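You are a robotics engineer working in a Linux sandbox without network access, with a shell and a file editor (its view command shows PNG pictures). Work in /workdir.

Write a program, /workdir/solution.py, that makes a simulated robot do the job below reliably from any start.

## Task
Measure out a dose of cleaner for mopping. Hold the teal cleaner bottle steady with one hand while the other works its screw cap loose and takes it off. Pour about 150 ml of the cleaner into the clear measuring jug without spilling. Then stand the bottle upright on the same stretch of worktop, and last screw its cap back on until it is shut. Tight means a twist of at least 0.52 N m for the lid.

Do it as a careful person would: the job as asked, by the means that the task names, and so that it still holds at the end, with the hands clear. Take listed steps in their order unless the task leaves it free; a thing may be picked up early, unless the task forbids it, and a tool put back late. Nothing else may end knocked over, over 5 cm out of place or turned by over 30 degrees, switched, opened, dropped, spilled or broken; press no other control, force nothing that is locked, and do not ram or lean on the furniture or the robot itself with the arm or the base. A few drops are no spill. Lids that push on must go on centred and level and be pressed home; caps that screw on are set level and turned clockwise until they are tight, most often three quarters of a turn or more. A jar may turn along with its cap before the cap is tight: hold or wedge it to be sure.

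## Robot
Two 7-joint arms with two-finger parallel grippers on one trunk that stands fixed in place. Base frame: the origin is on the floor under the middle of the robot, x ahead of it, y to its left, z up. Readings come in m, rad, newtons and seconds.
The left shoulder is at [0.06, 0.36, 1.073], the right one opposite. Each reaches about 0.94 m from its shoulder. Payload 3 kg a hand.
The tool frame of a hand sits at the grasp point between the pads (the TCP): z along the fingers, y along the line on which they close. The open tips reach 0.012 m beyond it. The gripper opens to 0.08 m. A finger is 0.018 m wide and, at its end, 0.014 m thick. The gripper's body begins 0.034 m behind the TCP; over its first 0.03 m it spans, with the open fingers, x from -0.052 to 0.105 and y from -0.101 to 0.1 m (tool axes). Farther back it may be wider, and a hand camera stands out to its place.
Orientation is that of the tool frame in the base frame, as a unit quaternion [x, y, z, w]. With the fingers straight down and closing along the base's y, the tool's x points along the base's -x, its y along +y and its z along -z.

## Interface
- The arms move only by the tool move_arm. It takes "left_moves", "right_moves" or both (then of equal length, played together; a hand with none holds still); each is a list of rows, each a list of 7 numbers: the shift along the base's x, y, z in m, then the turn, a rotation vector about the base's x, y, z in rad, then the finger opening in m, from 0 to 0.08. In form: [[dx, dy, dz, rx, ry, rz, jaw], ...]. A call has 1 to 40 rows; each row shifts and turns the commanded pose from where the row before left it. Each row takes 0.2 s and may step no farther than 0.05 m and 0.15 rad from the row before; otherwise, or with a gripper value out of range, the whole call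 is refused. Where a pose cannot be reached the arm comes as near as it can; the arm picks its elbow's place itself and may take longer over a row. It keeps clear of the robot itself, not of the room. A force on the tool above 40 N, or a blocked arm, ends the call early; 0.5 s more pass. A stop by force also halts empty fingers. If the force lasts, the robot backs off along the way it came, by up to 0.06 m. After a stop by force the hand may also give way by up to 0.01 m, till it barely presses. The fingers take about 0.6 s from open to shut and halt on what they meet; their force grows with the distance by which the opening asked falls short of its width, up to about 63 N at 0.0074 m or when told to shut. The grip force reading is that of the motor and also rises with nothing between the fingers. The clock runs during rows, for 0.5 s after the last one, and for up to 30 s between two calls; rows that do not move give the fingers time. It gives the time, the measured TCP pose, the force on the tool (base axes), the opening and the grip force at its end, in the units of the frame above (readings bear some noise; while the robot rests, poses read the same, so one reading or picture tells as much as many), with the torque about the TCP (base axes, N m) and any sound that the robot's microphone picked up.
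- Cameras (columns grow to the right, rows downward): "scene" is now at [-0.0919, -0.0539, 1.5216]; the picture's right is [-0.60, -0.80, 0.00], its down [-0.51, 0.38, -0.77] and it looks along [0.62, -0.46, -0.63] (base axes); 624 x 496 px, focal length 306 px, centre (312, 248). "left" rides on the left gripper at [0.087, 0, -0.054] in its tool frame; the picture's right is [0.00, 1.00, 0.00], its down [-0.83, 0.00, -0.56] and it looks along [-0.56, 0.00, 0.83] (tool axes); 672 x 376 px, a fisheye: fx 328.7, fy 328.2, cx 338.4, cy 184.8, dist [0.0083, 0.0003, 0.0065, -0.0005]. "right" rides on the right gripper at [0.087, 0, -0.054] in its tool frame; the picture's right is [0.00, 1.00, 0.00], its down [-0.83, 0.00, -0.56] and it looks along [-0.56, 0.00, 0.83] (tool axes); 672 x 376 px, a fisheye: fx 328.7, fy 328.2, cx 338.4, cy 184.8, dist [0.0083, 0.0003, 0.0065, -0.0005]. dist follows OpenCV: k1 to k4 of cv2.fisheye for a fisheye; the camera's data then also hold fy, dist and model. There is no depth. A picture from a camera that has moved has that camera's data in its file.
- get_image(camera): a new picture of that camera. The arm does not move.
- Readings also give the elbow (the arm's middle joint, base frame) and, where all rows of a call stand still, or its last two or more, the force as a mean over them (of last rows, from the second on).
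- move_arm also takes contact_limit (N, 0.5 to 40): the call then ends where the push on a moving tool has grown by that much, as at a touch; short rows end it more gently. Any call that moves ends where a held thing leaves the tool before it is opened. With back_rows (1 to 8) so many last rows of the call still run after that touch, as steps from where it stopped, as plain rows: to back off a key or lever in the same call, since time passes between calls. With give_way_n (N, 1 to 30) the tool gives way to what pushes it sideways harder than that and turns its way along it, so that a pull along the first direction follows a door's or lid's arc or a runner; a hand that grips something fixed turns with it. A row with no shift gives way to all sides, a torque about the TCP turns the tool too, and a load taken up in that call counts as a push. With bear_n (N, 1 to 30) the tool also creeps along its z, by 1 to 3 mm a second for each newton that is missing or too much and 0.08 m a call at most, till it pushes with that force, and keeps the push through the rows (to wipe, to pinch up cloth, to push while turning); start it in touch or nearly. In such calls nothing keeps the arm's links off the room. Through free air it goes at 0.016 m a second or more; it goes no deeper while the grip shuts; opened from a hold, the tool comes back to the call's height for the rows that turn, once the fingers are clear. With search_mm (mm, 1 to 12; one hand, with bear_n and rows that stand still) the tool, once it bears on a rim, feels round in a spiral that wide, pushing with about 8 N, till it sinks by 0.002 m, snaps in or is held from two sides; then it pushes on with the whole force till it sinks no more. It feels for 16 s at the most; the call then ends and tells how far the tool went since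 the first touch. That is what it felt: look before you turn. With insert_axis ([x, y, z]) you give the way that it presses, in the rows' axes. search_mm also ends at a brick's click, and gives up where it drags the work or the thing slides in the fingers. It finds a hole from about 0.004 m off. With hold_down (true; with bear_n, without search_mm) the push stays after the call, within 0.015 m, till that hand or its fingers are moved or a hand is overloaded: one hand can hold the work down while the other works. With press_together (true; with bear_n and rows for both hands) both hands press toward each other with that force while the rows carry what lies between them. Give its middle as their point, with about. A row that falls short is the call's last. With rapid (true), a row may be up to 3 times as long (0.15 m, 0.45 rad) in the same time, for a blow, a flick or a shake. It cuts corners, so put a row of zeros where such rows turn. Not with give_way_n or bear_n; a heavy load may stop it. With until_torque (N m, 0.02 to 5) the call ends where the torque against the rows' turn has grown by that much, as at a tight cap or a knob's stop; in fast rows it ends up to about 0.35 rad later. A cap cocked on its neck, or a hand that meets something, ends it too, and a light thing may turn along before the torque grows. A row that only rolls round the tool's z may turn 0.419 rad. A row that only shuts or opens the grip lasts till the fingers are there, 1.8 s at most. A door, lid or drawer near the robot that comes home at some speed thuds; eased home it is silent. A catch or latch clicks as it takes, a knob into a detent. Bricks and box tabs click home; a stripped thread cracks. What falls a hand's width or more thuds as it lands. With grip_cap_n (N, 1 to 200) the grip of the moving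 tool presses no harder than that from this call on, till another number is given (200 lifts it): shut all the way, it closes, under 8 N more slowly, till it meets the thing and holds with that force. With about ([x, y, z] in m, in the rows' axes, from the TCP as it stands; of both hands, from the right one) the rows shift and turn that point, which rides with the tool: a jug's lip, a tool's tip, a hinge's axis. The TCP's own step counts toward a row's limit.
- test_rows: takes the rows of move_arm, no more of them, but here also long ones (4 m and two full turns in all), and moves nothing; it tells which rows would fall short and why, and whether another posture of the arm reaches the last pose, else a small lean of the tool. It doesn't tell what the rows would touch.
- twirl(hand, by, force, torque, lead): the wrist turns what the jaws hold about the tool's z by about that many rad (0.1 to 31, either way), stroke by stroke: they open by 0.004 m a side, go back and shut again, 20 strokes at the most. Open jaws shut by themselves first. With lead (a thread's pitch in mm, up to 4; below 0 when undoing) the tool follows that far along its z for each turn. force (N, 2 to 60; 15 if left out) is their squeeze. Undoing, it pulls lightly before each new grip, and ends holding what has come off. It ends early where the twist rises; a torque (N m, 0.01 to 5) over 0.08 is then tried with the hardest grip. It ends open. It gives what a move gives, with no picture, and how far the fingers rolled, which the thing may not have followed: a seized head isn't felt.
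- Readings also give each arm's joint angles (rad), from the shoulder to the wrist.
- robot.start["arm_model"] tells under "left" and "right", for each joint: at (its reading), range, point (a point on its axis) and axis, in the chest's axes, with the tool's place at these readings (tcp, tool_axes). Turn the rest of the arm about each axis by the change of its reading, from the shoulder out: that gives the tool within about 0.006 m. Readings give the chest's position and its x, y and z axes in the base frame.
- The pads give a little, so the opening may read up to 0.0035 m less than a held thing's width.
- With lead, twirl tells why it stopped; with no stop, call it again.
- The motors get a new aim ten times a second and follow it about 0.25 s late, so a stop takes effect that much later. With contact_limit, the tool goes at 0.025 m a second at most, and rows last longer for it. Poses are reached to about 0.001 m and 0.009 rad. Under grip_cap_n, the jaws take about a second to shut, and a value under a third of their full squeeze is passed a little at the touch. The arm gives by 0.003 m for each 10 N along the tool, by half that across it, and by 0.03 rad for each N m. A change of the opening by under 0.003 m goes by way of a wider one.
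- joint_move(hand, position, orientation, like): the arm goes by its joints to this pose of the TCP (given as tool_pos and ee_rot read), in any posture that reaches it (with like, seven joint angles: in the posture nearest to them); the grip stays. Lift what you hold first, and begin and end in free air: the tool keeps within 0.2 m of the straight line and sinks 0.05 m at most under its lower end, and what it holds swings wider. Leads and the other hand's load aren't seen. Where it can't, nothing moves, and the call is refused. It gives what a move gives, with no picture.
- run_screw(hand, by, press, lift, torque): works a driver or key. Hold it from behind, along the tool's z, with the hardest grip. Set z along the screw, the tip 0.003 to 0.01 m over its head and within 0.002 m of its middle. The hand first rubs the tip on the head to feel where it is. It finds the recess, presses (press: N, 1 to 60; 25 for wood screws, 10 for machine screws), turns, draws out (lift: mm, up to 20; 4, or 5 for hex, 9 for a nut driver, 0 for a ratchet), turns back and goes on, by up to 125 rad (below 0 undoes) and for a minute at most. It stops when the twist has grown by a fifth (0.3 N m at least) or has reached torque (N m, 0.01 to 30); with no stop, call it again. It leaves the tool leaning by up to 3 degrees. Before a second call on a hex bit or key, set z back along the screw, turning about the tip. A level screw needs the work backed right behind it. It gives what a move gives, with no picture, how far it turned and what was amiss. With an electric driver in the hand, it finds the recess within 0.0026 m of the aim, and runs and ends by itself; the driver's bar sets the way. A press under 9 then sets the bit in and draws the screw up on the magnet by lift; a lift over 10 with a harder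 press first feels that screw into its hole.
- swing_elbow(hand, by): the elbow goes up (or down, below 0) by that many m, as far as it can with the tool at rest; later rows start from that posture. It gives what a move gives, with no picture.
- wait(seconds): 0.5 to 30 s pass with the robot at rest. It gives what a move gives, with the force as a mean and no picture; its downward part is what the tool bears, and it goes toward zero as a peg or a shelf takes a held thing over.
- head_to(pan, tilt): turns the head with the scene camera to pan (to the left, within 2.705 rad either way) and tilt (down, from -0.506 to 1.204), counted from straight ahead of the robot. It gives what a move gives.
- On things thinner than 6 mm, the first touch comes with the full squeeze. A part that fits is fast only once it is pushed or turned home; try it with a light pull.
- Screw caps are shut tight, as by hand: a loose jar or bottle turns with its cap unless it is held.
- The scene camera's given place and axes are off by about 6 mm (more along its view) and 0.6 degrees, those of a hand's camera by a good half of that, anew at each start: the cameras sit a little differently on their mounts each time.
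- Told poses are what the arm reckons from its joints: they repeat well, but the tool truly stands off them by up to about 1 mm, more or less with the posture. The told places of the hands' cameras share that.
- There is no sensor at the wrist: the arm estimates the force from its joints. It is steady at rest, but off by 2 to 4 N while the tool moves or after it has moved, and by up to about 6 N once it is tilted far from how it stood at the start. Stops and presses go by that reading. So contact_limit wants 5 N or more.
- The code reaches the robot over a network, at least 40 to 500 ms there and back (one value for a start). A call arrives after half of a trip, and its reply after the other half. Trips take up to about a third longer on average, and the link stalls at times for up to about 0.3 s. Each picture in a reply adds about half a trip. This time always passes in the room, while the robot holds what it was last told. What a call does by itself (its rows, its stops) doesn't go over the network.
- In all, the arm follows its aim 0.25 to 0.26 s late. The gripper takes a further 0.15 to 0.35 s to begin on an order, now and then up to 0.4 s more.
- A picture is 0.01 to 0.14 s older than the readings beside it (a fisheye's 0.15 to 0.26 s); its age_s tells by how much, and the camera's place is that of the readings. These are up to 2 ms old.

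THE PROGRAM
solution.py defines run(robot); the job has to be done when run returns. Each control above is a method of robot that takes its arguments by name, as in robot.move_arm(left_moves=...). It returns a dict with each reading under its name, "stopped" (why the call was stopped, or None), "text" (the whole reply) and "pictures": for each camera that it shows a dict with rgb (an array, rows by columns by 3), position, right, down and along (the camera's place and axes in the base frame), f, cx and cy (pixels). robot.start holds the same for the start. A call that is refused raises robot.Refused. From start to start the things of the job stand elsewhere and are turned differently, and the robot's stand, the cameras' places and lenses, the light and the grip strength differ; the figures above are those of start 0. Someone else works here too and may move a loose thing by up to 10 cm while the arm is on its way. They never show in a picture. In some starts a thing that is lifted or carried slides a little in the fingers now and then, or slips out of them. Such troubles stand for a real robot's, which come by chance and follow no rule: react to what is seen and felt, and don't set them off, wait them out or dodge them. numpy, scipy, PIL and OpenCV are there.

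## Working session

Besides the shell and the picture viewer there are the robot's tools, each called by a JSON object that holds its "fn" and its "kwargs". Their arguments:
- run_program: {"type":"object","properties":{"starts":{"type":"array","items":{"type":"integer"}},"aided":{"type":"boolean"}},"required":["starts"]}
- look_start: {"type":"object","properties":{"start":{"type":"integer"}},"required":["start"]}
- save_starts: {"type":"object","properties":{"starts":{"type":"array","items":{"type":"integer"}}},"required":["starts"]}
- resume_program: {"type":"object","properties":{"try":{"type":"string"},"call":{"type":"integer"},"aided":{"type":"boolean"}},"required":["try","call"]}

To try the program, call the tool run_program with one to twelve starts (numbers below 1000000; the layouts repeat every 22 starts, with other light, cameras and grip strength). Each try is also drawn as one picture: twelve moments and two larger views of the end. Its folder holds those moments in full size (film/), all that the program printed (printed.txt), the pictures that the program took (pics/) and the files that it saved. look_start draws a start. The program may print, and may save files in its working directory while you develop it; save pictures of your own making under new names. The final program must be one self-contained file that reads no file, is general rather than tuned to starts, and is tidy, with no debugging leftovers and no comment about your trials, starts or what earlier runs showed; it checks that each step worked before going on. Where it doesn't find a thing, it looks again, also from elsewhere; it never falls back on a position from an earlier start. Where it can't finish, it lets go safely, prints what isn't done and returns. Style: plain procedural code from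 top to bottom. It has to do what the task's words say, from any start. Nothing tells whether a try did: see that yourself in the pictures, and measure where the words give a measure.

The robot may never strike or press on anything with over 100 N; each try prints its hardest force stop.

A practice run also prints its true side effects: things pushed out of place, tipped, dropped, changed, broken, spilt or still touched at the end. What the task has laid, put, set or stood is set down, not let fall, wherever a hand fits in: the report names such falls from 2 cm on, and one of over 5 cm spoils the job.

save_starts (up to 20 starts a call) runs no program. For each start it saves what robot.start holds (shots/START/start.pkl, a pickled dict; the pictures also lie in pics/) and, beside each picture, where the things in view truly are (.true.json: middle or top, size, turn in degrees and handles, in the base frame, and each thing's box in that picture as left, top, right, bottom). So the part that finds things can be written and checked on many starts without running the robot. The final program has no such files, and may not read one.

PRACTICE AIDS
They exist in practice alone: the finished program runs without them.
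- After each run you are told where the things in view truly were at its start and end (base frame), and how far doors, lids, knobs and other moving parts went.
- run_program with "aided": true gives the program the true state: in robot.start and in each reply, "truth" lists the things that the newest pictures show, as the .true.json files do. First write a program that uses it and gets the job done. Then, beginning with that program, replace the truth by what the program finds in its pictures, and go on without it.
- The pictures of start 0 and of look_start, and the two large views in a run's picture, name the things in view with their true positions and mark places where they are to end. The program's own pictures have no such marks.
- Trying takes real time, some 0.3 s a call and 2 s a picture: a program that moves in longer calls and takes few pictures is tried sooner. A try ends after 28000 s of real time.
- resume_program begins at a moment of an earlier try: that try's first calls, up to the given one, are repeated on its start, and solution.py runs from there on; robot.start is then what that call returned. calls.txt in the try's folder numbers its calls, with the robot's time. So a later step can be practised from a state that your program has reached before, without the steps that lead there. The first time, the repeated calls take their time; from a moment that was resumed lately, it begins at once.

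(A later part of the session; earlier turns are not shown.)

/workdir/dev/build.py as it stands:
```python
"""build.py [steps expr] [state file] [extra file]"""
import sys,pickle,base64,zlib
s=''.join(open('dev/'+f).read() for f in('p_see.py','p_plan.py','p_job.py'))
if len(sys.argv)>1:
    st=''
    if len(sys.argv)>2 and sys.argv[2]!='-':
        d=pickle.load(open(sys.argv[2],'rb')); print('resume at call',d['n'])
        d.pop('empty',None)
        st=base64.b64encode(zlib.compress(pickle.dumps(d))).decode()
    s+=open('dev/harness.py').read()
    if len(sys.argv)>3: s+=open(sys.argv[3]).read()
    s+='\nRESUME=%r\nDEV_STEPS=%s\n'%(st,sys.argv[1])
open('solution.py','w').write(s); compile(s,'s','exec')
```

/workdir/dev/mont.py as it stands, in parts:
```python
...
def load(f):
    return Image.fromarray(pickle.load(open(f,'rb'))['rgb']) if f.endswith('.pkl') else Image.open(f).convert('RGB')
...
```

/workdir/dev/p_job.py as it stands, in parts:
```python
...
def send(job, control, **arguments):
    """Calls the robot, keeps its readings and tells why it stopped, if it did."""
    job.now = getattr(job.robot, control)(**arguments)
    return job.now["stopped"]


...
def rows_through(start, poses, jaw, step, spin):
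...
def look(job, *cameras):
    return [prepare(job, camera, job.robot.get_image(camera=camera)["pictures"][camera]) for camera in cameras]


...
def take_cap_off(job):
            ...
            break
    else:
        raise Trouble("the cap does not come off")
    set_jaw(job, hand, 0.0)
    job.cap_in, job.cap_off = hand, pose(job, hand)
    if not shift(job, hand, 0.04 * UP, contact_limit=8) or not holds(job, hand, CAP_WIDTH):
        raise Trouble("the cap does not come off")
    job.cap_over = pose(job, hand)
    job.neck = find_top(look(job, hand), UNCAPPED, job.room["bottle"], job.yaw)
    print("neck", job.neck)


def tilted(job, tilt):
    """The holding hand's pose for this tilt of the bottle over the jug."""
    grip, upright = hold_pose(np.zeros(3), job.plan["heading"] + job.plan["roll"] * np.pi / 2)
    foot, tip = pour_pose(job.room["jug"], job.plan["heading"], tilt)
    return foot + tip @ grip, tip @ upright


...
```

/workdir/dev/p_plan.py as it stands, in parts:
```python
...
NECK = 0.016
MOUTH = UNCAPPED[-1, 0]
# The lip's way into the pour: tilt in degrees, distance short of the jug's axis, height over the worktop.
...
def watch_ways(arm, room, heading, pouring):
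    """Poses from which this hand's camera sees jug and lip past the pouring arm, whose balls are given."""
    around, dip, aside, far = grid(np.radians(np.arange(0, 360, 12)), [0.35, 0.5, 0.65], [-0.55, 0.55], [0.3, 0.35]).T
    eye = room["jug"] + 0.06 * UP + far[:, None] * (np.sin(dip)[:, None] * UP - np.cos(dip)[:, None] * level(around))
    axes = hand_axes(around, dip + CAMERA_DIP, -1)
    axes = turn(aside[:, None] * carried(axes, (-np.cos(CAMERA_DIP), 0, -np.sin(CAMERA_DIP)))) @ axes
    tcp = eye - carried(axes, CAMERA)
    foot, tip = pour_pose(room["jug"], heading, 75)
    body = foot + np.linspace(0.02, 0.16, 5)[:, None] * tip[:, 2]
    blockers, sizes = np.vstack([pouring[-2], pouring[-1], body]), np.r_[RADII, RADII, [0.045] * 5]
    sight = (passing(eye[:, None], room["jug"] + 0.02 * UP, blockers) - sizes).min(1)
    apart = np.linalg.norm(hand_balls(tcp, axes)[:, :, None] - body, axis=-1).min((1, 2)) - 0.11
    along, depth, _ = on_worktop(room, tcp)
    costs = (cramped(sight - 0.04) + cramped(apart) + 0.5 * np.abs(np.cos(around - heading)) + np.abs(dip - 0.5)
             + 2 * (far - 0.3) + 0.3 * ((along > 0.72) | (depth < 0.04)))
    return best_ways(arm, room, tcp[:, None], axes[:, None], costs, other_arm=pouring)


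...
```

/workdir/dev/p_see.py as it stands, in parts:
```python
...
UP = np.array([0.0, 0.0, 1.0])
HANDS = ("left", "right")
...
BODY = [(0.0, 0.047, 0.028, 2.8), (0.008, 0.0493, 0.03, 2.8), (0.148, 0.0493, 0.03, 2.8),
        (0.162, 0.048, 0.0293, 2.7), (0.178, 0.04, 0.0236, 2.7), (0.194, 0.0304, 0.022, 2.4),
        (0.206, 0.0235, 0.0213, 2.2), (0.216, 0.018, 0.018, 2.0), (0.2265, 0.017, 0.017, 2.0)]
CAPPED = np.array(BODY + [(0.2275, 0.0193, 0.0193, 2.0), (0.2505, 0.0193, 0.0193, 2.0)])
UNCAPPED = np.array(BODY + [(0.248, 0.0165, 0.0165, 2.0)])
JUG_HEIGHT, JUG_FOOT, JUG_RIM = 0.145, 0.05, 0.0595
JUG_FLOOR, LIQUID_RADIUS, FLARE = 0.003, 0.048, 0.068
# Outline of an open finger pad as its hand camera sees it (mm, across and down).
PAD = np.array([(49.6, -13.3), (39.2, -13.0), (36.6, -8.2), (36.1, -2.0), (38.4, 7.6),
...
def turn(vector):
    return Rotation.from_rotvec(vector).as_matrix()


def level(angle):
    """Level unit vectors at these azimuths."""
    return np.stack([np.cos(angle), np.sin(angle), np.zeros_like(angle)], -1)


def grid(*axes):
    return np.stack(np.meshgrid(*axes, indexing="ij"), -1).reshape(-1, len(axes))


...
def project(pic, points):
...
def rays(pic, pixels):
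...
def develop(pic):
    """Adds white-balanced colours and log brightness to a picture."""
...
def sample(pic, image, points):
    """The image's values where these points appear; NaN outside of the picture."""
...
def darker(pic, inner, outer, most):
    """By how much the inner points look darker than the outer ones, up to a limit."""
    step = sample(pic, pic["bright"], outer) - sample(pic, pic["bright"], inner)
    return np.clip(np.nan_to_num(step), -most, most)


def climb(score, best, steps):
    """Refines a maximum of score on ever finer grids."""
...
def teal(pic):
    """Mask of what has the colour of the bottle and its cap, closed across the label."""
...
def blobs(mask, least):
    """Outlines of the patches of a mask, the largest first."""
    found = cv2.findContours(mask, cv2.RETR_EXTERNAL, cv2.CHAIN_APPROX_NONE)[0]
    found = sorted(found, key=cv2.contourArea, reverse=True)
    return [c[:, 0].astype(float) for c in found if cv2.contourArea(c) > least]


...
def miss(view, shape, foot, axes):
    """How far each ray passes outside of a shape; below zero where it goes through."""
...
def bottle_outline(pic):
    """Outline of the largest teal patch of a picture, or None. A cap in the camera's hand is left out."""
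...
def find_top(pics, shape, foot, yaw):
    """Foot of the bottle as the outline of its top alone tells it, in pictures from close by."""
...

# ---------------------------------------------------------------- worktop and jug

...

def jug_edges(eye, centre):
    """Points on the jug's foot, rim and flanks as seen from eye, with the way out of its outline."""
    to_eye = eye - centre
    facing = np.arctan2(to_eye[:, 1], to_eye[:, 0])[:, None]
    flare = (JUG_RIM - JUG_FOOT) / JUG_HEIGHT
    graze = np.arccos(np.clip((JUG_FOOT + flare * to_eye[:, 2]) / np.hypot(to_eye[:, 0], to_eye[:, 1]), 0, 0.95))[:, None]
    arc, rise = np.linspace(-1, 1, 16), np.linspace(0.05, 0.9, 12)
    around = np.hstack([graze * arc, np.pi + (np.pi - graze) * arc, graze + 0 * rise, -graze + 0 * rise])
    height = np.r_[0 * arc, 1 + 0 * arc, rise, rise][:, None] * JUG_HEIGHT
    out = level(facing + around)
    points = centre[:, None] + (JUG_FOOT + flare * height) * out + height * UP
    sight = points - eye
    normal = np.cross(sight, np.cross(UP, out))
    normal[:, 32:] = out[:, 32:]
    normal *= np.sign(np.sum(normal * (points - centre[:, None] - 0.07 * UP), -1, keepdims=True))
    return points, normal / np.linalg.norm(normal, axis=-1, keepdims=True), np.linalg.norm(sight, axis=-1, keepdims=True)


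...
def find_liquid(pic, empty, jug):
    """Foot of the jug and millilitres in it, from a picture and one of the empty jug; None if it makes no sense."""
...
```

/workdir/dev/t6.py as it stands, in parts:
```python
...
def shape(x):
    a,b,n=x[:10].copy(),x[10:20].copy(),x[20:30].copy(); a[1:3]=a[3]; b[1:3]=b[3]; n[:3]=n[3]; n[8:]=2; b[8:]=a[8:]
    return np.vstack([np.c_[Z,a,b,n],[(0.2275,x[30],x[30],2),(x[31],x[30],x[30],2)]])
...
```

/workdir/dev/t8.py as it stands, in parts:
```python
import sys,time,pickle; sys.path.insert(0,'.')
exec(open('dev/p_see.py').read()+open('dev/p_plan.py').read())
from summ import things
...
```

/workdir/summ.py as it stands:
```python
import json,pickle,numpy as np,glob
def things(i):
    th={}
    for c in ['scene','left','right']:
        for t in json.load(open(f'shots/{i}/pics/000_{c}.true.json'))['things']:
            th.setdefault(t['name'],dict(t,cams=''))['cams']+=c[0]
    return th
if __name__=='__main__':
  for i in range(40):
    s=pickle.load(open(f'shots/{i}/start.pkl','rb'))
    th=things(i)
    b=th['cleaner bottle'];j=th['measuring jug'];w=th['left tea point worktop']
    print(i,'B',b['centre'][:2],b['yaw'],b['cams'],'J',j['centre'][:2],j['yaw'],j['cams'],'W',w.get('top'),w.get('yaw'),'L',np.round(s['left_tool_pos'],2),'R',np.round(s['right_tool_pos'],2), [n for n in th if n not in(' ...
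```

View /workdir/m0.png

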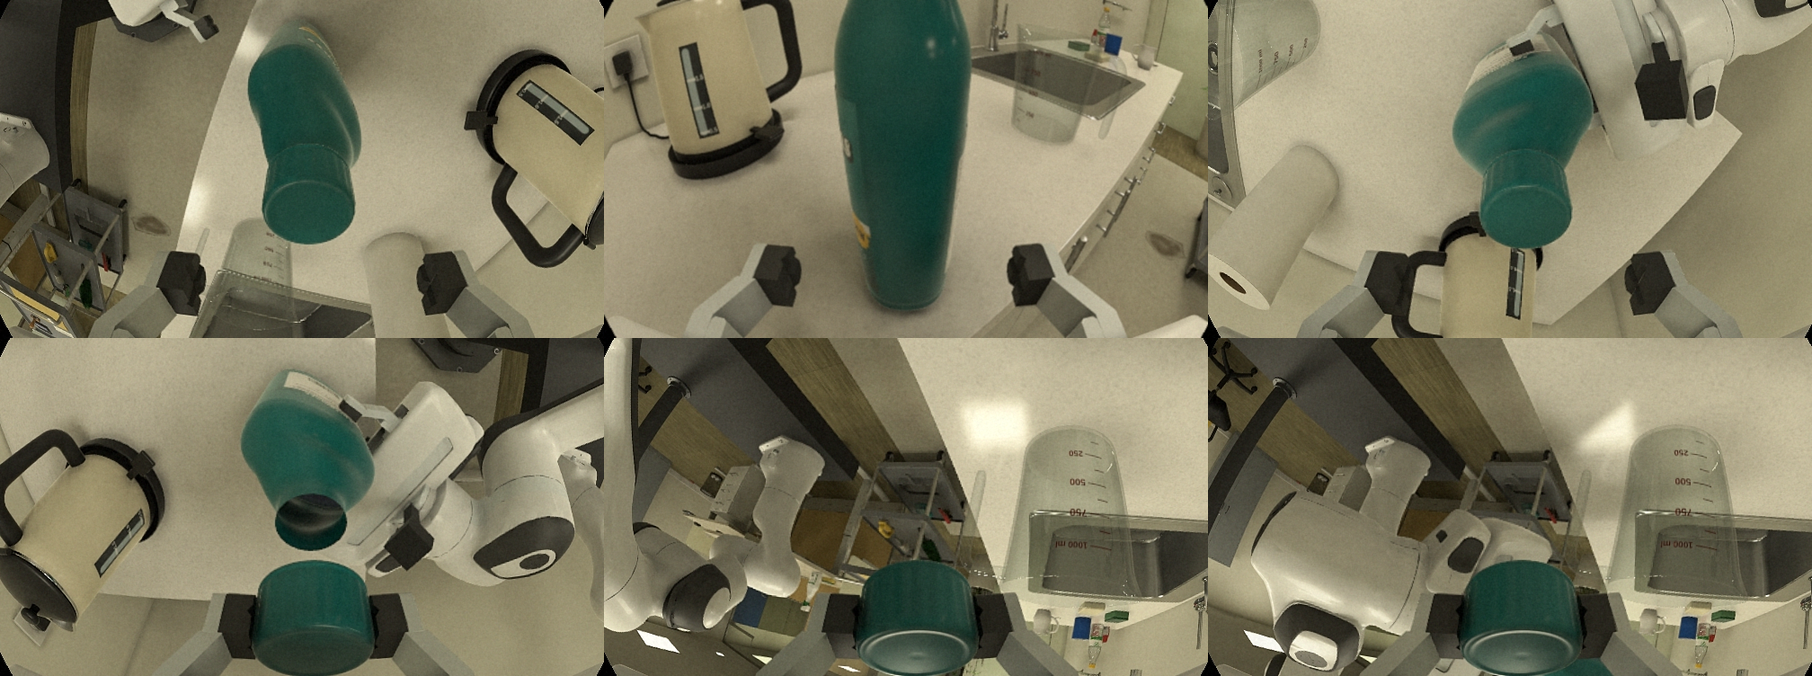

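```bash
cd /workdir && cat > dev/lib.py <<'E'
import sys,time,pickle,glob; sys.path.insert(0,'.')
exec(''.join(open('/workdir/dev/'+f).read() for f in('p_see.py','p_plan.py','p_job.py')))
from PIL import Image
np.set_printoptions(precision=4,suppress=True,linewidth=200)
def logs(run):
    L=pickle.load(open(glob.glob(f'/workdir/runs/{run}*/log.pkl')[0],'rb')); out={}
    for e in L:
        p=develop(dict(e['pic'],rgb=cv2.imdecode(e['png'],1))); c=e['cam']
        if c in HANDS:
            tcp=np.array(e['read'][c+'_tool_pos']); R=Rotation.from_quat(e['read'][c+'_ee_rot']).as_matrix()
            p['position']=p['position']+R@e['mounts'][c]; p['tool']=tcp,R
            if e['cap_in']==c: p['cap']=tcp,R
        p['e']=e; out[e['n']]=p
    return out
def tr(p,name):
    t=p['e']['truth'][name]; c=np.array([*t['centre'][:2],0.91])
    return (c-0.0183*level(np.radians(t['yaw'])) if name[0]=='m' else c),np.radians(t['yaw'])
def show(p,pts=(),box=None,sc=3,mask=None):
    im=p['rgb'].copy()
    if mask is not None: im[mask>0]=im[mask>0]*0.5+np.array([120,0,0])
    x0,y0,x1,y1=box or (0,0,im.shape[1],im.shape[0])
    im=cv2.resize(im[y0:y1,x0:x1],None,fx=sc,fy=sc,interpolation=cv2.INTER_CUBIC)
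    for P,col in zip(pts,[(255,0,0),(0,200,0),(255,255,0),(255,0,255),(0,255,255)]*9):
        for u in (project(p,P) if P.shape[-1]==3 else P).reshape(-1,2):
            cv2.circle(im,(int(((u[0]-x0+.5)*sc-.5)*16),int(((u[1]-y0+.5)*sc-.5)*16)),16,col,-1,cv2.LINE_AA,4)
    return im
def save(ims,cols=9):
    h=max(i.shape[0] for i in ims); w=max(i.shape[1] for i in ims)
    ims=[np.pad(i,((0,h-i.shape[0]),(0,w-i.shape[1]),(0,0))) for i in ims]; cols=min(cols,len(ims))
    ims+= [0*ims[0]]*(-len(ims)%cols)
    Image.fromarray(np.vstack([np.hstack(ims[k:k+cols]) for k in range(0,len(ims),cols)])).save('/workdir/m0.png')
E
cat > dev/a1.py <<'E'
exec(open('dev/lib.py').read())
L=logs('010'); p=L[46]; j,yaw=tr(p,'measuring jug')
ring=level(np.linspace(0,2*np.pi,48))
a=show(p,[j+JUG_FOOT*ring,j+JUG_RIM*ring+JUG_HEIGHT*UP,j+(JUG_FOOT+0.065*np.arange(0,0.145,0.01)[:,None])*level(yaw-np.pi/2)+np.arange(0,0.145,0.01)[:,None]*UP],(410,70,630,310),4)
q=L[37]; b=show(q,[bottle_outline(q)],(240,130,460,370),4,teal(q))
save([a,b])
E
python3 dev/a1.py
```

```text
(no output)
```

View /workdir/m0.png

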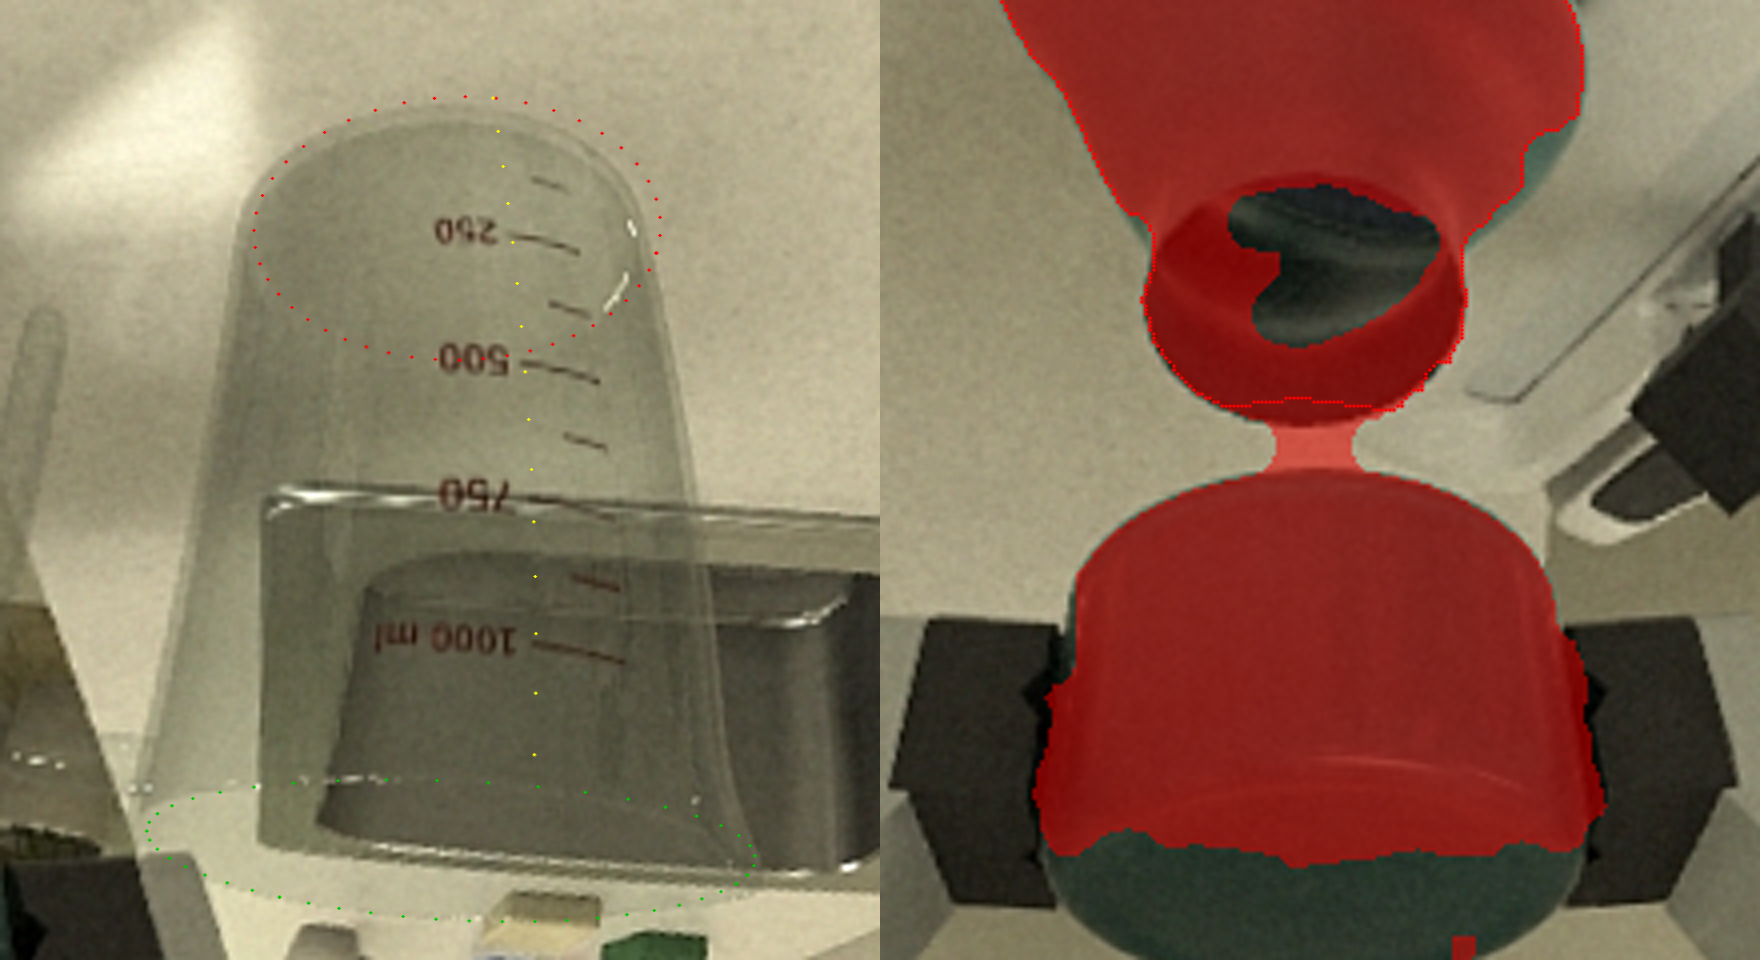

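```bash
cd /workdir && cat > dev/a2.py <<'E'
exec(open('dev/lib.py').read())
L=logs('010'); p=L[46]; j,yaw=tr(p,'measuring jug')
px=lambda a:(np.array(a,float)+.5)/4-.5+[410,70]
marks=px([(550,184),(545,242),(570,309),(560,370),(586,440),(572,505),(596,583),(578,651)])
foot=px([(480,106),(400,111),(560,128),(300,152),(610,170),(250,192)])
flank=px([(233,250),(212,380),(190,520),(160,680),(140,790),(652,270),(676,390),(698,520),(716,650)])
rim=px([(300,783),(380,779),(230,787),(400,918),(520,919)])
def res(x,pr=False):
    R=turn(x[0]*p['right']+x[1]*p['down']); q=dict(p,**{k:R@p[k] for k in('right','down','along')})
    r0,fl,zf,ri=x[2:6]; c=j+[x[6],x[7],0]; e=p['position']
    def at(u,z):
        d=rays(q,u); return e+d*((c[2]+z-e[2])/d[:,2])[:,None]
    a=np.linalg.norm((at(foot,0)-c)[:,:2],axis=1)-r0
    b=np.linalg.norm((at(rim,0.145)-c)[:,:2],axis=1)-(r0+fl*0.145)
    sh=np.array([[0,r0,r0,2],[0.145,r0+fl*0.145,r0+fl*0.145,2]])
    f=miss((e,rays(q,flank)),sh,c,np.eye(3))
    d=rays(q,marks); t=np.linspace(0.1,0.35,2501); P=e+t[:,None,None]*d-c
    g=np.linalg.norm(P[...,:2],axis=-1)-(r0+fl*P[...,2]); k=(g<0).argmax(0); n=np.arange(8)
    z=P[k,n,2]+(P[k-1,n,2]-P[k,n,2])*(-g[k,n]/(g[k-1,n]-g[k,n]))
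    h=z-zf; V=np.pi*h*(ri**2+ri*fl*h+(fl*h)**2/3)*1e6
    if pr: print('z',z,'V',V,a,b,f)
    return np.r_[a*.5,b*.2,f,(V-125*np.arange(1,9))/8000,x[:2]*0.0005/0.006,x[6:]*0.0005/0.001]
x=least_squares(res,[0,0,0.05,0.065,0.003,0.048,0,0],x_scale=1e-3).x; print(x); res(x,True)
q=L[37]; f,y=tr(q,'cleaner bottle'); ring=level(np.linspace(0,2*np.pi,48))
print(q['cap'][0],f)
save([show(q,[f+0.0165*ring+0.248*UP,f+0.0165*ring+0.238*UP,q['cap'][0]+0.0193*ring-0.016*UP,q['cap'][0]+0.0193*ring+0.008*UP],(240,130,460,376),4),
 show(L[29],[f+0.0193*ring+0.2505*UP,f+0.0193*ring+0.2275*UP],(240,100,460,346),4)])
E
python3 dev/a2.py
```

```text
[ 0.0009  0.0122  0.0497  0.0669  0.0021  0.0477 -0.0008 -0.0015]
z [0.0189 0.0357 0.0511 0.0662 0.0801 0.0941 0.1079 0.1209] V [ 123.2618  252.1948  375.505   501.9949  622.0683  747.9834  876.5231 1000.4688] [ 0.     -0.0011  0.0002 -0.0023 -0.0008 -0.0003] [ 0.0002  0.0016  0.0012 -0.0001 -0.0028] [ 0.0001  0.0007  0.0004  0.0002 -0.0006  0.0004 -0.     -0.0002  0.    ]
[0.6596 0.1422 1.203 ] [0.659 0.142 0.91 ]
```

View /workdir/m0.png

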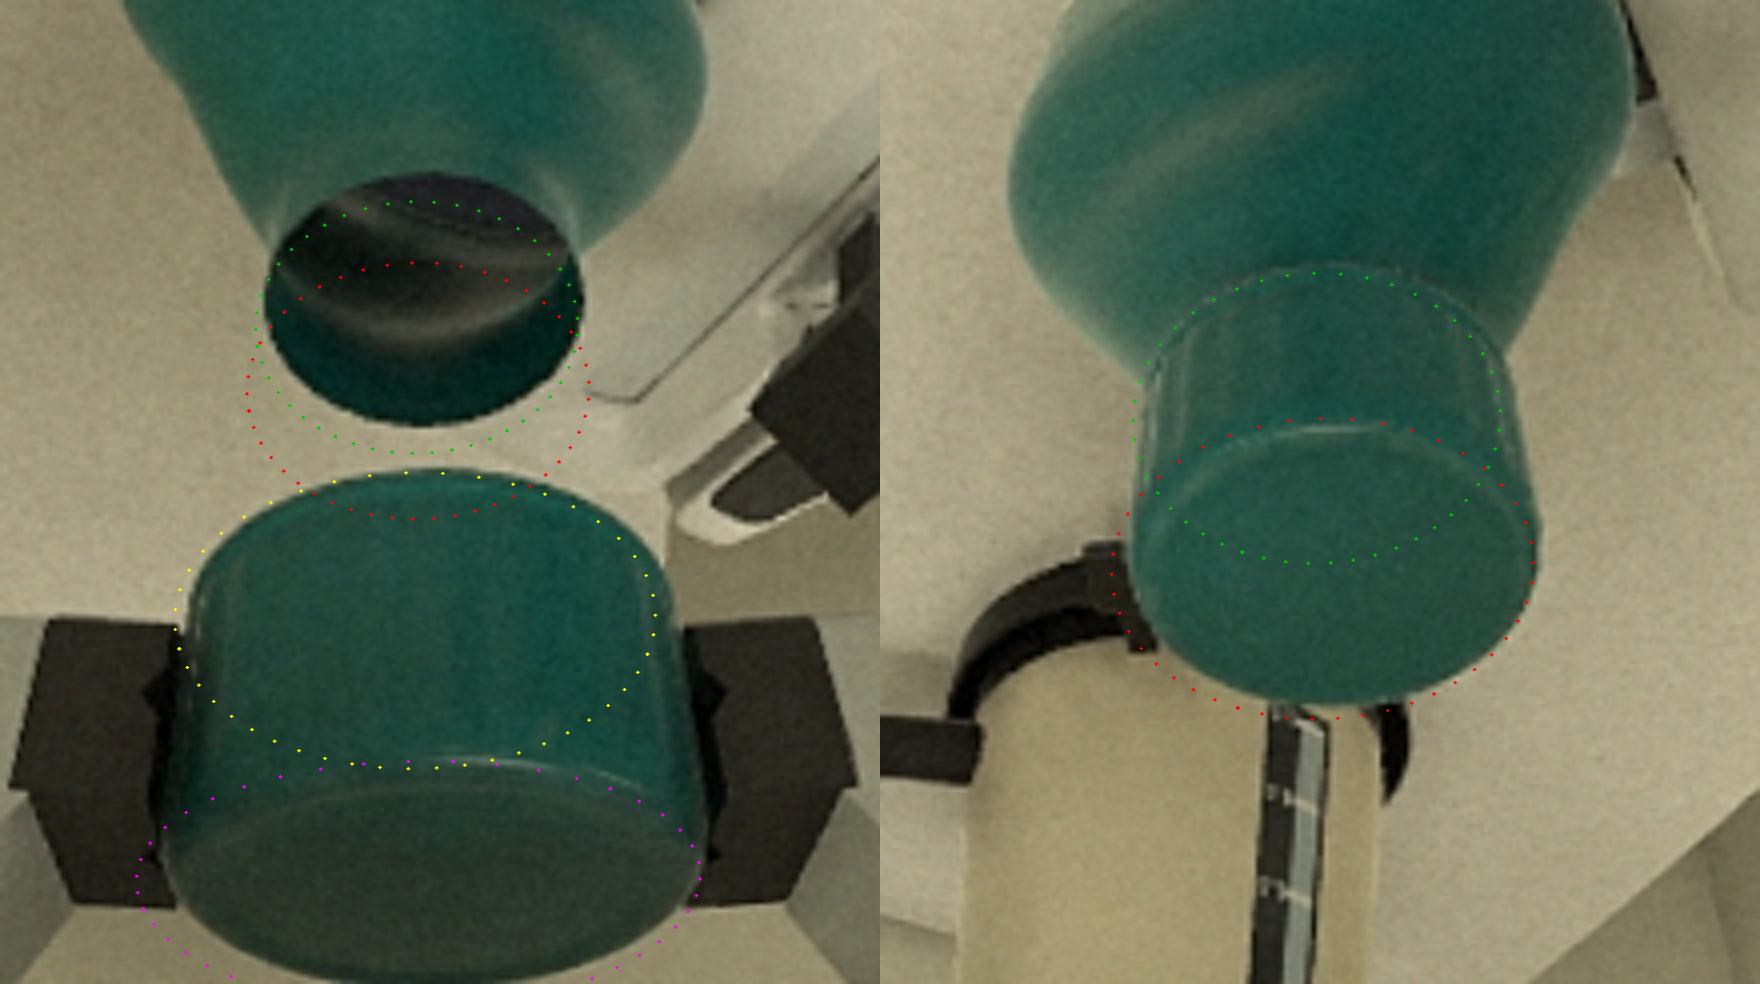

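```bash
cd /workdir && python3 - <<'E'
s=open('dev/p_see.py').read()
s=s.replace("UNCAPPED = np.array(BODY + [(0.248, 0.0165, 0.0165, 2.0)])","UNCAPPED = np.array(BODY + [(0.2335, 0.0163, 0.0163, 2.0)])")
s=s.replace("0.003, 0.048, 0.068","0.002, 0.0477, 0.067")
s=s.replace('''# ---------------------------------------------------------------- worktop and jug''','''def find_mouth(pic, foot):
    """Foot of the open bottle as the dark ring of its mouth tells it, or None."""
    height, radius = UNCAPPED[-1, :2]
    ring = level(np.linspace(0, 2 * np.pi, 40, endpoint=False))

    def score(spots):
        middle = np.c_[spots, np.full(len(spots), foot[2] + height)][:, None]
        return np.tanh(darker(pic, middle + (radius - 8e-4) * ring, middle + (radius + 8e-4) * ring, 3.0) / 0.6).mean(-1)

    spots = foot[:2] + grid(*[np.arange(-0.025, 0.0251, 0.001)] * 2)
    best, top = climb(score, spots[score(spots).argmax()], (4e-4, 1e-4))
    print("mouth", best, top)
    return np.r_[best, foot[2]] if top > 0.4 else None


# ---------------------------------------------------------------- worktop and jug''')
open('dev/p_see.py','w').write(s)
s=open('dev/p_plan.py').read()
s=s.replace("MOUTH = UNCAPPED[-1, 0]","MOUTH = 0.248").replace('eye = room["jug"] + 0.06 * UP','eye = room["jug"] + 0.09 * UP')
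open('dev/p_plan.py','w').write(s)
s=open('dev/p_job.py').read()
s=s.replace("find_top(look(job, hand), UNCAPPED, job.room[\"bottle\"], job.yaw)","find_mouth(look(job, hand)[0], job.room[\"bottle\"])")
open('dev/p_job.py','w').write(s)
E
cat > dev/x1.py <<'E'
def pulse(job, rest, peak, hold, rate=2.5):
    hand = job.plan["holder"]
    n = int(np.ceil((peak - rest) / rate))
    tilts = list(np.linspace(rest, peak, n + 1)[1:]) + [peak] * hold + list(np.linspace(peak, rest, n + 1)[1:])
    rows = rows_through(tilted(job, rest), [tilted(job, t) for t in tilts], 0.0, 0.05, 0.15)
    send(job, "move_arm", **{hand + "_moves": rows + [[0.0] * 7] * 5})
def exp(job):
    cap = job.plan["capper"]
    empty = look(job, cap)[0]
    for peak in range(72, 92, 2):
        pulse(job, 65, peak, 5)
        j, ml = find_liquid(look(job, cap)[0], empty, job.room["jug"])
        print('PEAK', peak, 'ml', round(ml, 1))
        if ml > 300: break
E
python3 dev/build.py '[exp]' runs/010_start4/state_carry_to_jug.pkl dev/x1.py; python3 - <<'E'
import os; os.chdir('/workdir')
exec(open('dev/lib.py').read())
L=logs('010'); q=L[37]; print(find_mouth(q,tr(q,'cleaner bottle')[0]))
E
```

```text
resume at call 47
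mouth [0.6581 0.1416] 0.89831656
[0.6581 0.1416 0.91  ]
```

{"fn": "resume_program", "kwargs": {"try": "010_start4", "call": 47, "aided": true}}

```text
start 4: the program ran to its end; ended at 185 s after 21 calls; force stops 0; side effects: floor cleaner tipped; floor cleaner is still touched; floor cleaner/cap is still touched; picture: runs/011_start4/film.png
truly, at the start (base frame, m): cleaner bottle middle [0.698, 0.168, 1.034], turned 95.0 degrees; measuring jug middle [0.701, -0.156, 0.982], turned 175.0 degrees; left tea point worktop top [0.888, 0.122, 0.91], turned -90.0 degrees; lid middle [0.698, 0.168, 1.149], turned 95.0 degrees
truly, at the end (base frame, m): cleaner bottle middle [0.597, -0.233, 1.112], turned 121.0 degrees; measuring jug middle [0.701, -0.156, 0.982], turned 175.0 degrees; left tea point worktop top [0.888, 0.122, 0.91], turned -90.0 degrees; lid middle [0.652, 0.008, 1.109], turned 11.0 degrees; kettle switch middle [0.871, 0.185, 0.948], turned to 0.0 degrees (shut 0.0, open 14.0); kitchen roll middle [0.949, -0.098, 1.025], turned 180.0 degrees; kettle lid middle [0.969, 0.237, 1.125], turned to -0.0 degrees (shut 0.0, open 82.0); kettle middle [0.968, 0.209, 1.024], turned -90.0 degrees; kettle base middle [0.968, 0.24, 0.921], turned -90.0 degrees
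truly, parts that move: kettle lid turns from 0 (shut) to 82 (open) degrees: -0 at the start, -0 to -0 on the way, -0 at the end; kettle switch turns from 0 (shut) to 14 (open) degrees: 0 at the start, 0 to 0 on the way, 0 at the end
 F [-4.3, 0.5, -15.6] Tz 0.31 g 0.0588
#50 pic left exp  c [ 0.597 -0.233  1.111] y121 t65 l [0.652 0.008 1.109] y11 t34 m [ 0.719 -0.158  0.982] y175 t0
PEAK 72 ml 0.0
#51 move_arm pulse<exp t136.5 r [0.5672, -0.2252, 1.1011] F [-5.5, 0.4, -16.2] Tz 0.65 g 0.0588
#52 pic left exp  c [ 0.597 -0.233  1.111] y121 t65 l [0.652 0.008 1.109] y11 t34 m [ 0.719 -0.158  0.982] y175 t0
PEAK 74 ml 0.0
#53 move_arm pulse<exp t141.4 r [0.5669, -0.2248, 1.1007] F [-4.3, -1.2, -14.7] Tz 0.49 g 0.0588
#54 pic left exp  c [ 0.597 -0.232  1.111] y121 t65 l [0.652 0.008 1.109] y11 t34 m [ 0.719 -0.158  0.982] y175 t0
PEAK 76 ml 0.0
#55 move_arm pulse<exp t146.7 r [0.5671, -0.2247, 1.1009] F [-6.8, 1.3, -12.6] Tz 0.54 g 0.0588
#56 pic left exp  c [ 0.597 -0.232  1.111] y121 t65 l [0.652 0.008 1.109] y11 t34 m [ 0.719 -0.158  0.982] y175 t0
PEAK 78 ml 0.0
#57 move_arm pulse<exp t152.0 r [0.5668, -0.2254, 1.1009] F [-2.8, 0.4, -13.7] Tz 0.18 g 0.0588
#58 pic left exp  c [ 0.597 -0.233  1.111] y121 t65 l [0.652 0.008 1.109] y11 t34 m [ 0.719 -0.158  0.982] y175 t0
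liquid [ 0.7163 -0.1742  0.0002] 1.0 237.0
PEAK 80 ml 1.7
#59 move_arm pulse<exp t157.7 r [0.5673, -0.225, 1.1014] F [-5.6, -0.3, -11.5] Tz 0.59 g 0.0588
#60 pic left exp  c [ 0.597 -0.232  1.112] y121 t65 l [0.652 0.008 1.109] y11 t34 m [ 0.719 -0.158  0.982] y175 t0
liquid [ 0.7157 -0.161   0.0082] 0.9 5145.0
PEAK 82 ml 59.1
#61 move_arm pulse<exp t163.9 r [0.5671, -0.2251, 1.1009] F [-5.0, 1.4, -14.5] Tz 0.37 g 0.0588
#62 pic left exp  c [ 0.597 -0.232  1.111] y121 t65 l [0.652 0.008 1.109] y11 t34 m [ 0.719 -0.158  0.982] y175 t0
liquid [ 0.7157 -0.1628  0.0135] 0.7 5290.5
PEAK 84 ml 98.2
#63 move_arm pulse<exp t170.4 r [0.5672, -0.225, 1.101] F [-5.3, -1.0, -12.3] Tz 0.51 g 0.0588
#64 pic left exp  c [ 0.597 -0.232  1.111] y121 t65 l [0.652 0.008 1.109] y11 t34 m [ 0.719 -0.158  0.982] y175 t0
liquid [ 0.7157 -0.1627  0.0216] 0.76 5897.0
PEAK 86 ml 158.8
#65 move_arm pulse<exp t177.4 r [0.5674, -0.2251, 1.1011] F [-5.4, 0.1, -10.2] Tz 0.51 g 0.0588
#66 pic left exp  c [ 0.597 -0.232  1.111] y121 t65 l [0.652 0.008 1.109] y11 t34 m [ 0.719 -0.158  0.982] y175 t0
liquid [ 0.7152 -0.1632  0.0306] 0.57 6142.0
PEAK 88 ml 228.5
#67 move_arm pulse<exp t184.4 r [0.5672, -0.2256, 1.1011] F [-4.7, -1.2, -10.9] Tz 0.49 g 0.0588
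#68 pic left exp  c [ 0.597 -0.233  1.112] y121 t65 l [0.652 0.008 1.109] y11 t34 m [ 0.719 -0.158  0.982] y175 t0
liquid [ 0.7163 -0.1773  0.0004] 0.46 5206.0
PEAK 90 ml 2.6
=== done exp at call 68
```

```bash
cd /workdir && cat > dev/a3.py <<'E'
exec(open('dev/lib.py').read())
L=logs(sys.argv[1]); ks=sorted(L); box=(390,60,650,376)
save([show(L[k],[],box,1.5) for k in ks[3:]],4)
E
python3 dev/a3.py 011
```

```text
(no output)
```

View /workdir/m0.png

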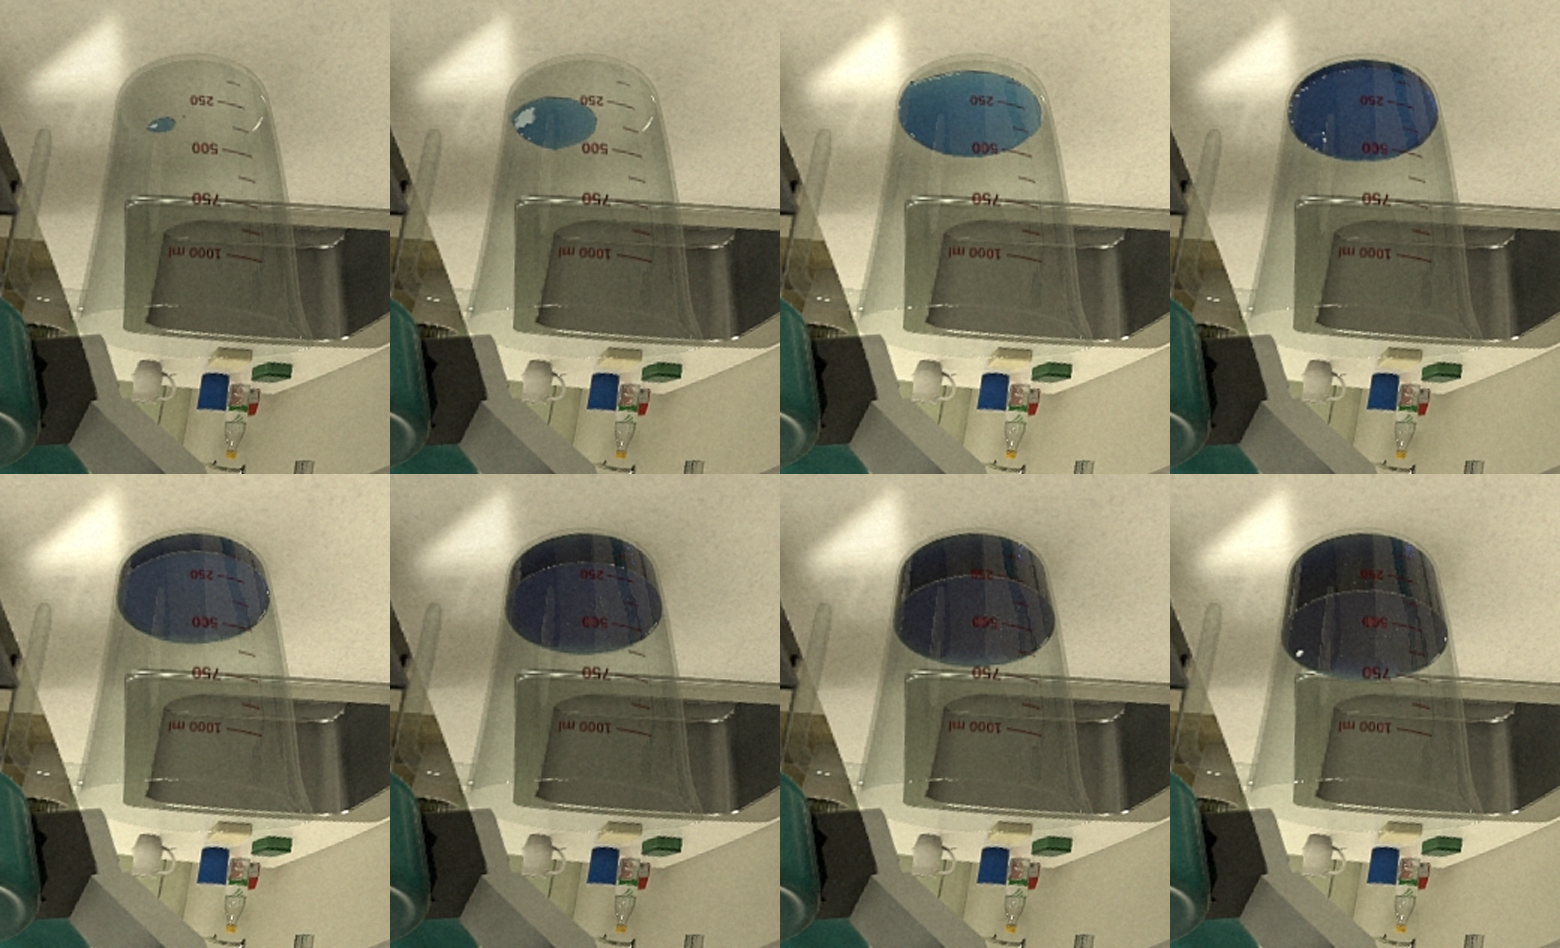

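```bash
cd /workdir && python3 - <<'E'
s=open('dev/p_see.py').read()
s=s[:s.index("def jug_edges")]+'''def cone_edges(pic, feet, radius, heights):
    """Points just inside and just outside the outline of flaring cones: foot, far rim and flanks."""
    to_eye = pic["position"] - feet
    facing = np.arctan2(to_eye[:, 1], to_eye[:, 0])[:, None]
    graze = np.arccos(np.clip((radius + FLARE * to_eye[:, 2]) / np.hypot(*to_eye[:, :2].T), 0, 0.95))[:, None]
    arc, rise = np.linspace(-1, 1, 16), np.linspace(0.05, 0.9, 12)
    out = level(facing + np.hstack([graze * arc, np.pi + (np.pi - graze) * arc, graze + 0 * rise, -graze + 0 * rise]))
    height = np.r_[0 * arc, 1 + 0 * arc, rise, rise][:, None] * np.reshape(heights, (-1, 1, 1))
    points = feet[:, None] + (radius + FLARE * height) * out + height * UP
    sight = points - pic["position"]
    normal = np.cross(sight, np.cross(UP, out))
    normal[:, 32:] = out[:, 32:]
    normal *= np.sign(np.sum(normal * (points - points.mean(1, keepdims=True)), -1, keepdims=True))
    step = normal * (np.linalg.norm(sight, axis=-1) / np.linalg.norm(normal, axis=-1))[..., None] * 2.0 / pic["f"]
    return points - step, points + step


def find_jug(pics, places):
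    """Of these places, the one where the faint outline of the jug shows best, and how well."""
    def score(spots):
        feet = np.c_[spots, np.full(len(spots), places[0, 2])]
        contrasts = [darker(pic, *cone_edges(pic, feet, JUG_FOOT, JUG_HEIGHT), 1.0) for pic in pics]
        return np.mean([np.clip(c / 0.06, -1, 1) * (np.abs(c) < 0.4) for c in contrasts], (0, 2))

    scores = score(places[:, :2])
    best, top = climb(score, places[scores.argmax(), :2], (0.002, 0.0007))
    rival = scores[np.linalg.norm(places[:, :2] - best, axis=1) > 0.04].max(initial=0)
    return np.r_[best, places[0, 2]], top, rival


def find_liquid(pic, jug):
    """Millilitres of cleaner in the jug, and the jug's foot as they tell it (None for a mere puddle)."""
    red, green, blue = np.moveaxis(cv2.GaussianBlur(pic["colour"], (0, 0), 1.2) + 0.03, -1, 0)
    patches = [(outline, rays(pic, outline.mean(0)))
               for outline in blobs((blue > 1.2 * np.maximum(red, green)).astype(np.uint8), 30)]
    patches = [(outline, pic["position"] + way * (jug[2] + 0.012 - pic["position"][2]) / way[2])
               for outline, way in patches if way[2] < -0.1]
    patches = [(outline, middle) for outline, middle in patches if np.linalg.norm(middle - jug) < 0.16]
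    if not patches:
        return 0.0, None
    outline, middle = patches[0]
    tint = 2 * pic["colour"][..., 2] - 3 * pic["colour"][..., 0]
    sight = middle - pic["position"]
    facing = np.arctan2(-sight[1], -sight[0])
    frame = np.array([level(facing), level(facing + np.pi / 2), 3 * sight / np.linalg.norm(sight)])
    middle[2] = jug[2] + JUG_FLOOR

    def score(tries):
        feet, depth = middle + tries[:, :3] @ frame, np.abs(tries[:, 3, None, None])
        inner, outer = cone_edges(pic, feet, LIQUID_RADIUS, depth)
        inner, outer = 0.8 * inner + 0.2 * outer, 0.8 * outer + 0.2 * inner
        edge = np.clip(np.nan_to_num(sample(pic, tint, inner) - sample(pic, tint, outer)), -1, 1)
        return edge[:, :32].mean(1) + 0.2 * edge[:, 32:].mean(1)

    tries = grid(np.arange(-0.03, 0.0601, 0.003), np.arange(-0.012, 0.0121, 0.003), [0], np.arange(0.001, 0.06, 0.0015))
    best, top = climb(score, tries[score(tries).argmax()], (0.001, 0.001, 5e-4, 5e-4, 2e-4, 1e-4))
    floor = project(pic, middle + LIQUID_RADIUS * level(np.linspace(0, 2 * np.pi, 24)))
    covered = cv2.contourArea(outline.astype(np.float32)) / cv2.contourArea(floor.astype(np.float32))
    print("liquid", best, round(top, 2), round(covered, 2), middle + best[:3] @ frame)
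    pic["dbg"] = cone_edges(pic, (middle + best[:3] @ frame)[None], LIQUID_RADIUS, abs(best[3]))
    if top < 0.3:
        return 15 * covered, None
    depth, foot = abs(best[3]), middle + best[:2] @ frame[:2]
    return 1e6 * np.pi * depth * (LIQUID_RADIUS + FLARE * depth / 2) ** 2, foot - JUG_FLOOR * UP
'''
s=s.replace("JUG_HEIGHT, JUG_FOOT, JUG_RIM = 0.145, 0.05, 0.0595\nJUG_FLOOR, LIQUID_RADIUS, FLARE = 0.002, 0.0477, 0.067\n","JUG_HEIGHT, JUG_FOOT, FLARE = 0.145, 0.05, 0.067      # the jug is a cone whose radius grows by FLARE\nJUG_FLOOR, LIQUID_RADIUS = 0.002, 0.0477            # its floor inside\n")
open('dev/p_see.py','w').write(s)
E
cat > dev/a4.py <<'E'
exec(open('dev/lib.py').read())
L=logs('011'); P=[(L[k],L[k]['e']['room']['jug']) for k in sorted(L)[2:]]
for n in ('b0','c00','c01','c02','c03','c11','c13','c21','c23'):
    P.append((develop(pickle.load(open(f'runs/009_start4/{n}.pkl','rb'))),np.array([0.738,-0.157,0.91])))
ims=[]
for p,j in P:
    t=time.time(); r=find_liquid(p,j); print('   ->',round(r[0],1),r[1],round(time.time()-t,2))
    u=project(p,j+0.015*UP).astype(int)
    if 'dbg' in p: ims.append(show(p,[(p['dbg'][0]+p['dbg'][1])/2],(u[0]-70,u[1]-55,u[0]+70,u[1]+75),2.5))
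save(ims,5)
E
python3 dev/a4.py; python3 dev/t5.py 0 22
```

```text
   -> 0.0 None 0.0
   -> 0.0 None 0.0
liquid [-0.0318 -0.0102 -0.0026 -0.    ] 0.13 0.17 [ 0.709  -0.1876  0.9162]
   -> 2.6 None 0.3
liquid [-0.0176 -0.0018  0.0001  0.    ] 0.62 0.72 [ 0.7143 -0.1696  0.9114]
   -> 0.0 [ 0.7143 -0.1694  0.9096] 0.22
liquid [-0.0134  0.0002 -0.0013  0.0069] 0.78 0.97 [ 0.7154 -0.1589  0.9139]
   -> 49.8 [ 0.7157 -0.162   0.9096] 0.21
liquid [-0.0101 -0.     -0.0013  0.014 ] 0.52 0.93 [ 0.7154 -0.1584  0.9139]
   -> 102.1 [ 0.7158 -0.1615  0.9096] 0.21
liquid [-0.0108  0.0009 -0.0017  0.0217] 0.49 0.96 [ 0.7155 -0.1577  0.9146]
   -> 159.9 [ 0.716  -0.1618  0.9096] 0.24
liquid [ 0.022  -0.0011 -0.0011  0.0317] 0.47 0.74 [ 0.7155 -0.1589  0.9134]
   -> 236.8 [ 0.7158 -0.1616  0.9096] 0.27
liquid [-0.0276 -0.0173  0.0056  0.0521] 0.27 0.1 [ 0.716  -0.1636  0.9007]
   -> 1.5 None 0.26
liquid [-0.0201 -0.0002 -0.002   0.0057] 0.64 0.91 [ 0.7358 -0.1597  0.9146]
   -> 41.1 [ 0.7363 -0.1543  0.91  ] 0.25
   -> 0.0 None 0.0
liquid [ 0.0273  0.001  -0.0025  0.0199] 0.58 1.78 [ 0.7359 -0.1626  0.9149]
   -> 146.2 [ 0.7365 -0.1557  0.91  ] 0.24
liquid [-0.0025  0.0009 -0.0032  0.0247] 0.54 1.46 [ 0.7357 -0.1644  0.916 ]
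   -> 182.7 [ 0.7365 -0.1556  0.91  ] 0.29
liquid [ 0.0004  0.0023 -0.0034  0.0287] 0.55 1.55 [ 0.7356 -0.1649  0.9162]
   -> 213.5 [ 0.7363 -0.1556  0.91  ] 0.24
liquid [ 0.0223  0.0023 -0.0041  0.038 ] 0.55 1.82 [ 0.7355 -0.1659  0.9167]
   -> 286.3 [ 0.7364 -0.1546  0.91  ] 0.19
liquid [-0.0116  0.0029 -0.0034  0.0441] 0.54 1.08 [ 0.7356 -0.1652  0.9163]
   -> 335.1 [ 0.7363 -0.156   0.91  ] 0.19
liquid [-0.002   0.001  -0.0036  0.0502] 0.53 1.39 [ 0.7357 -0.1646  0.9164]
   -> 384.6 [ 0.7366 -0.1548  0.91  ] 0.2
liquid [ 0.0042  0.0012 -0.0028  0.0548] 0.53 1.6 [ 0.7357 -0.1632  0.9154]
   -> 422.4 [ 0.7364 -0.1556  0.91  ] 0.23
[ 0.6 -1.1 -0.4  0.4  0.1  0.6] [2.  1.6 2.  1.8 3.2 3.3] [-1.6 -0.   2. ] [2.4 2.1 3. ]
[4.57 4.2  4.9  5.32 9.89 9.11]
[-21.78  -6.25  -0.57   0.33   0.26   0.57   0.15   0.  ] [-6.78 14.4   1.11  0.93  0.6   0.98  0.59  0.  ] [-10.96   3.44   0.07   0.72   0.47   0.81   0.4    0.  ]
```

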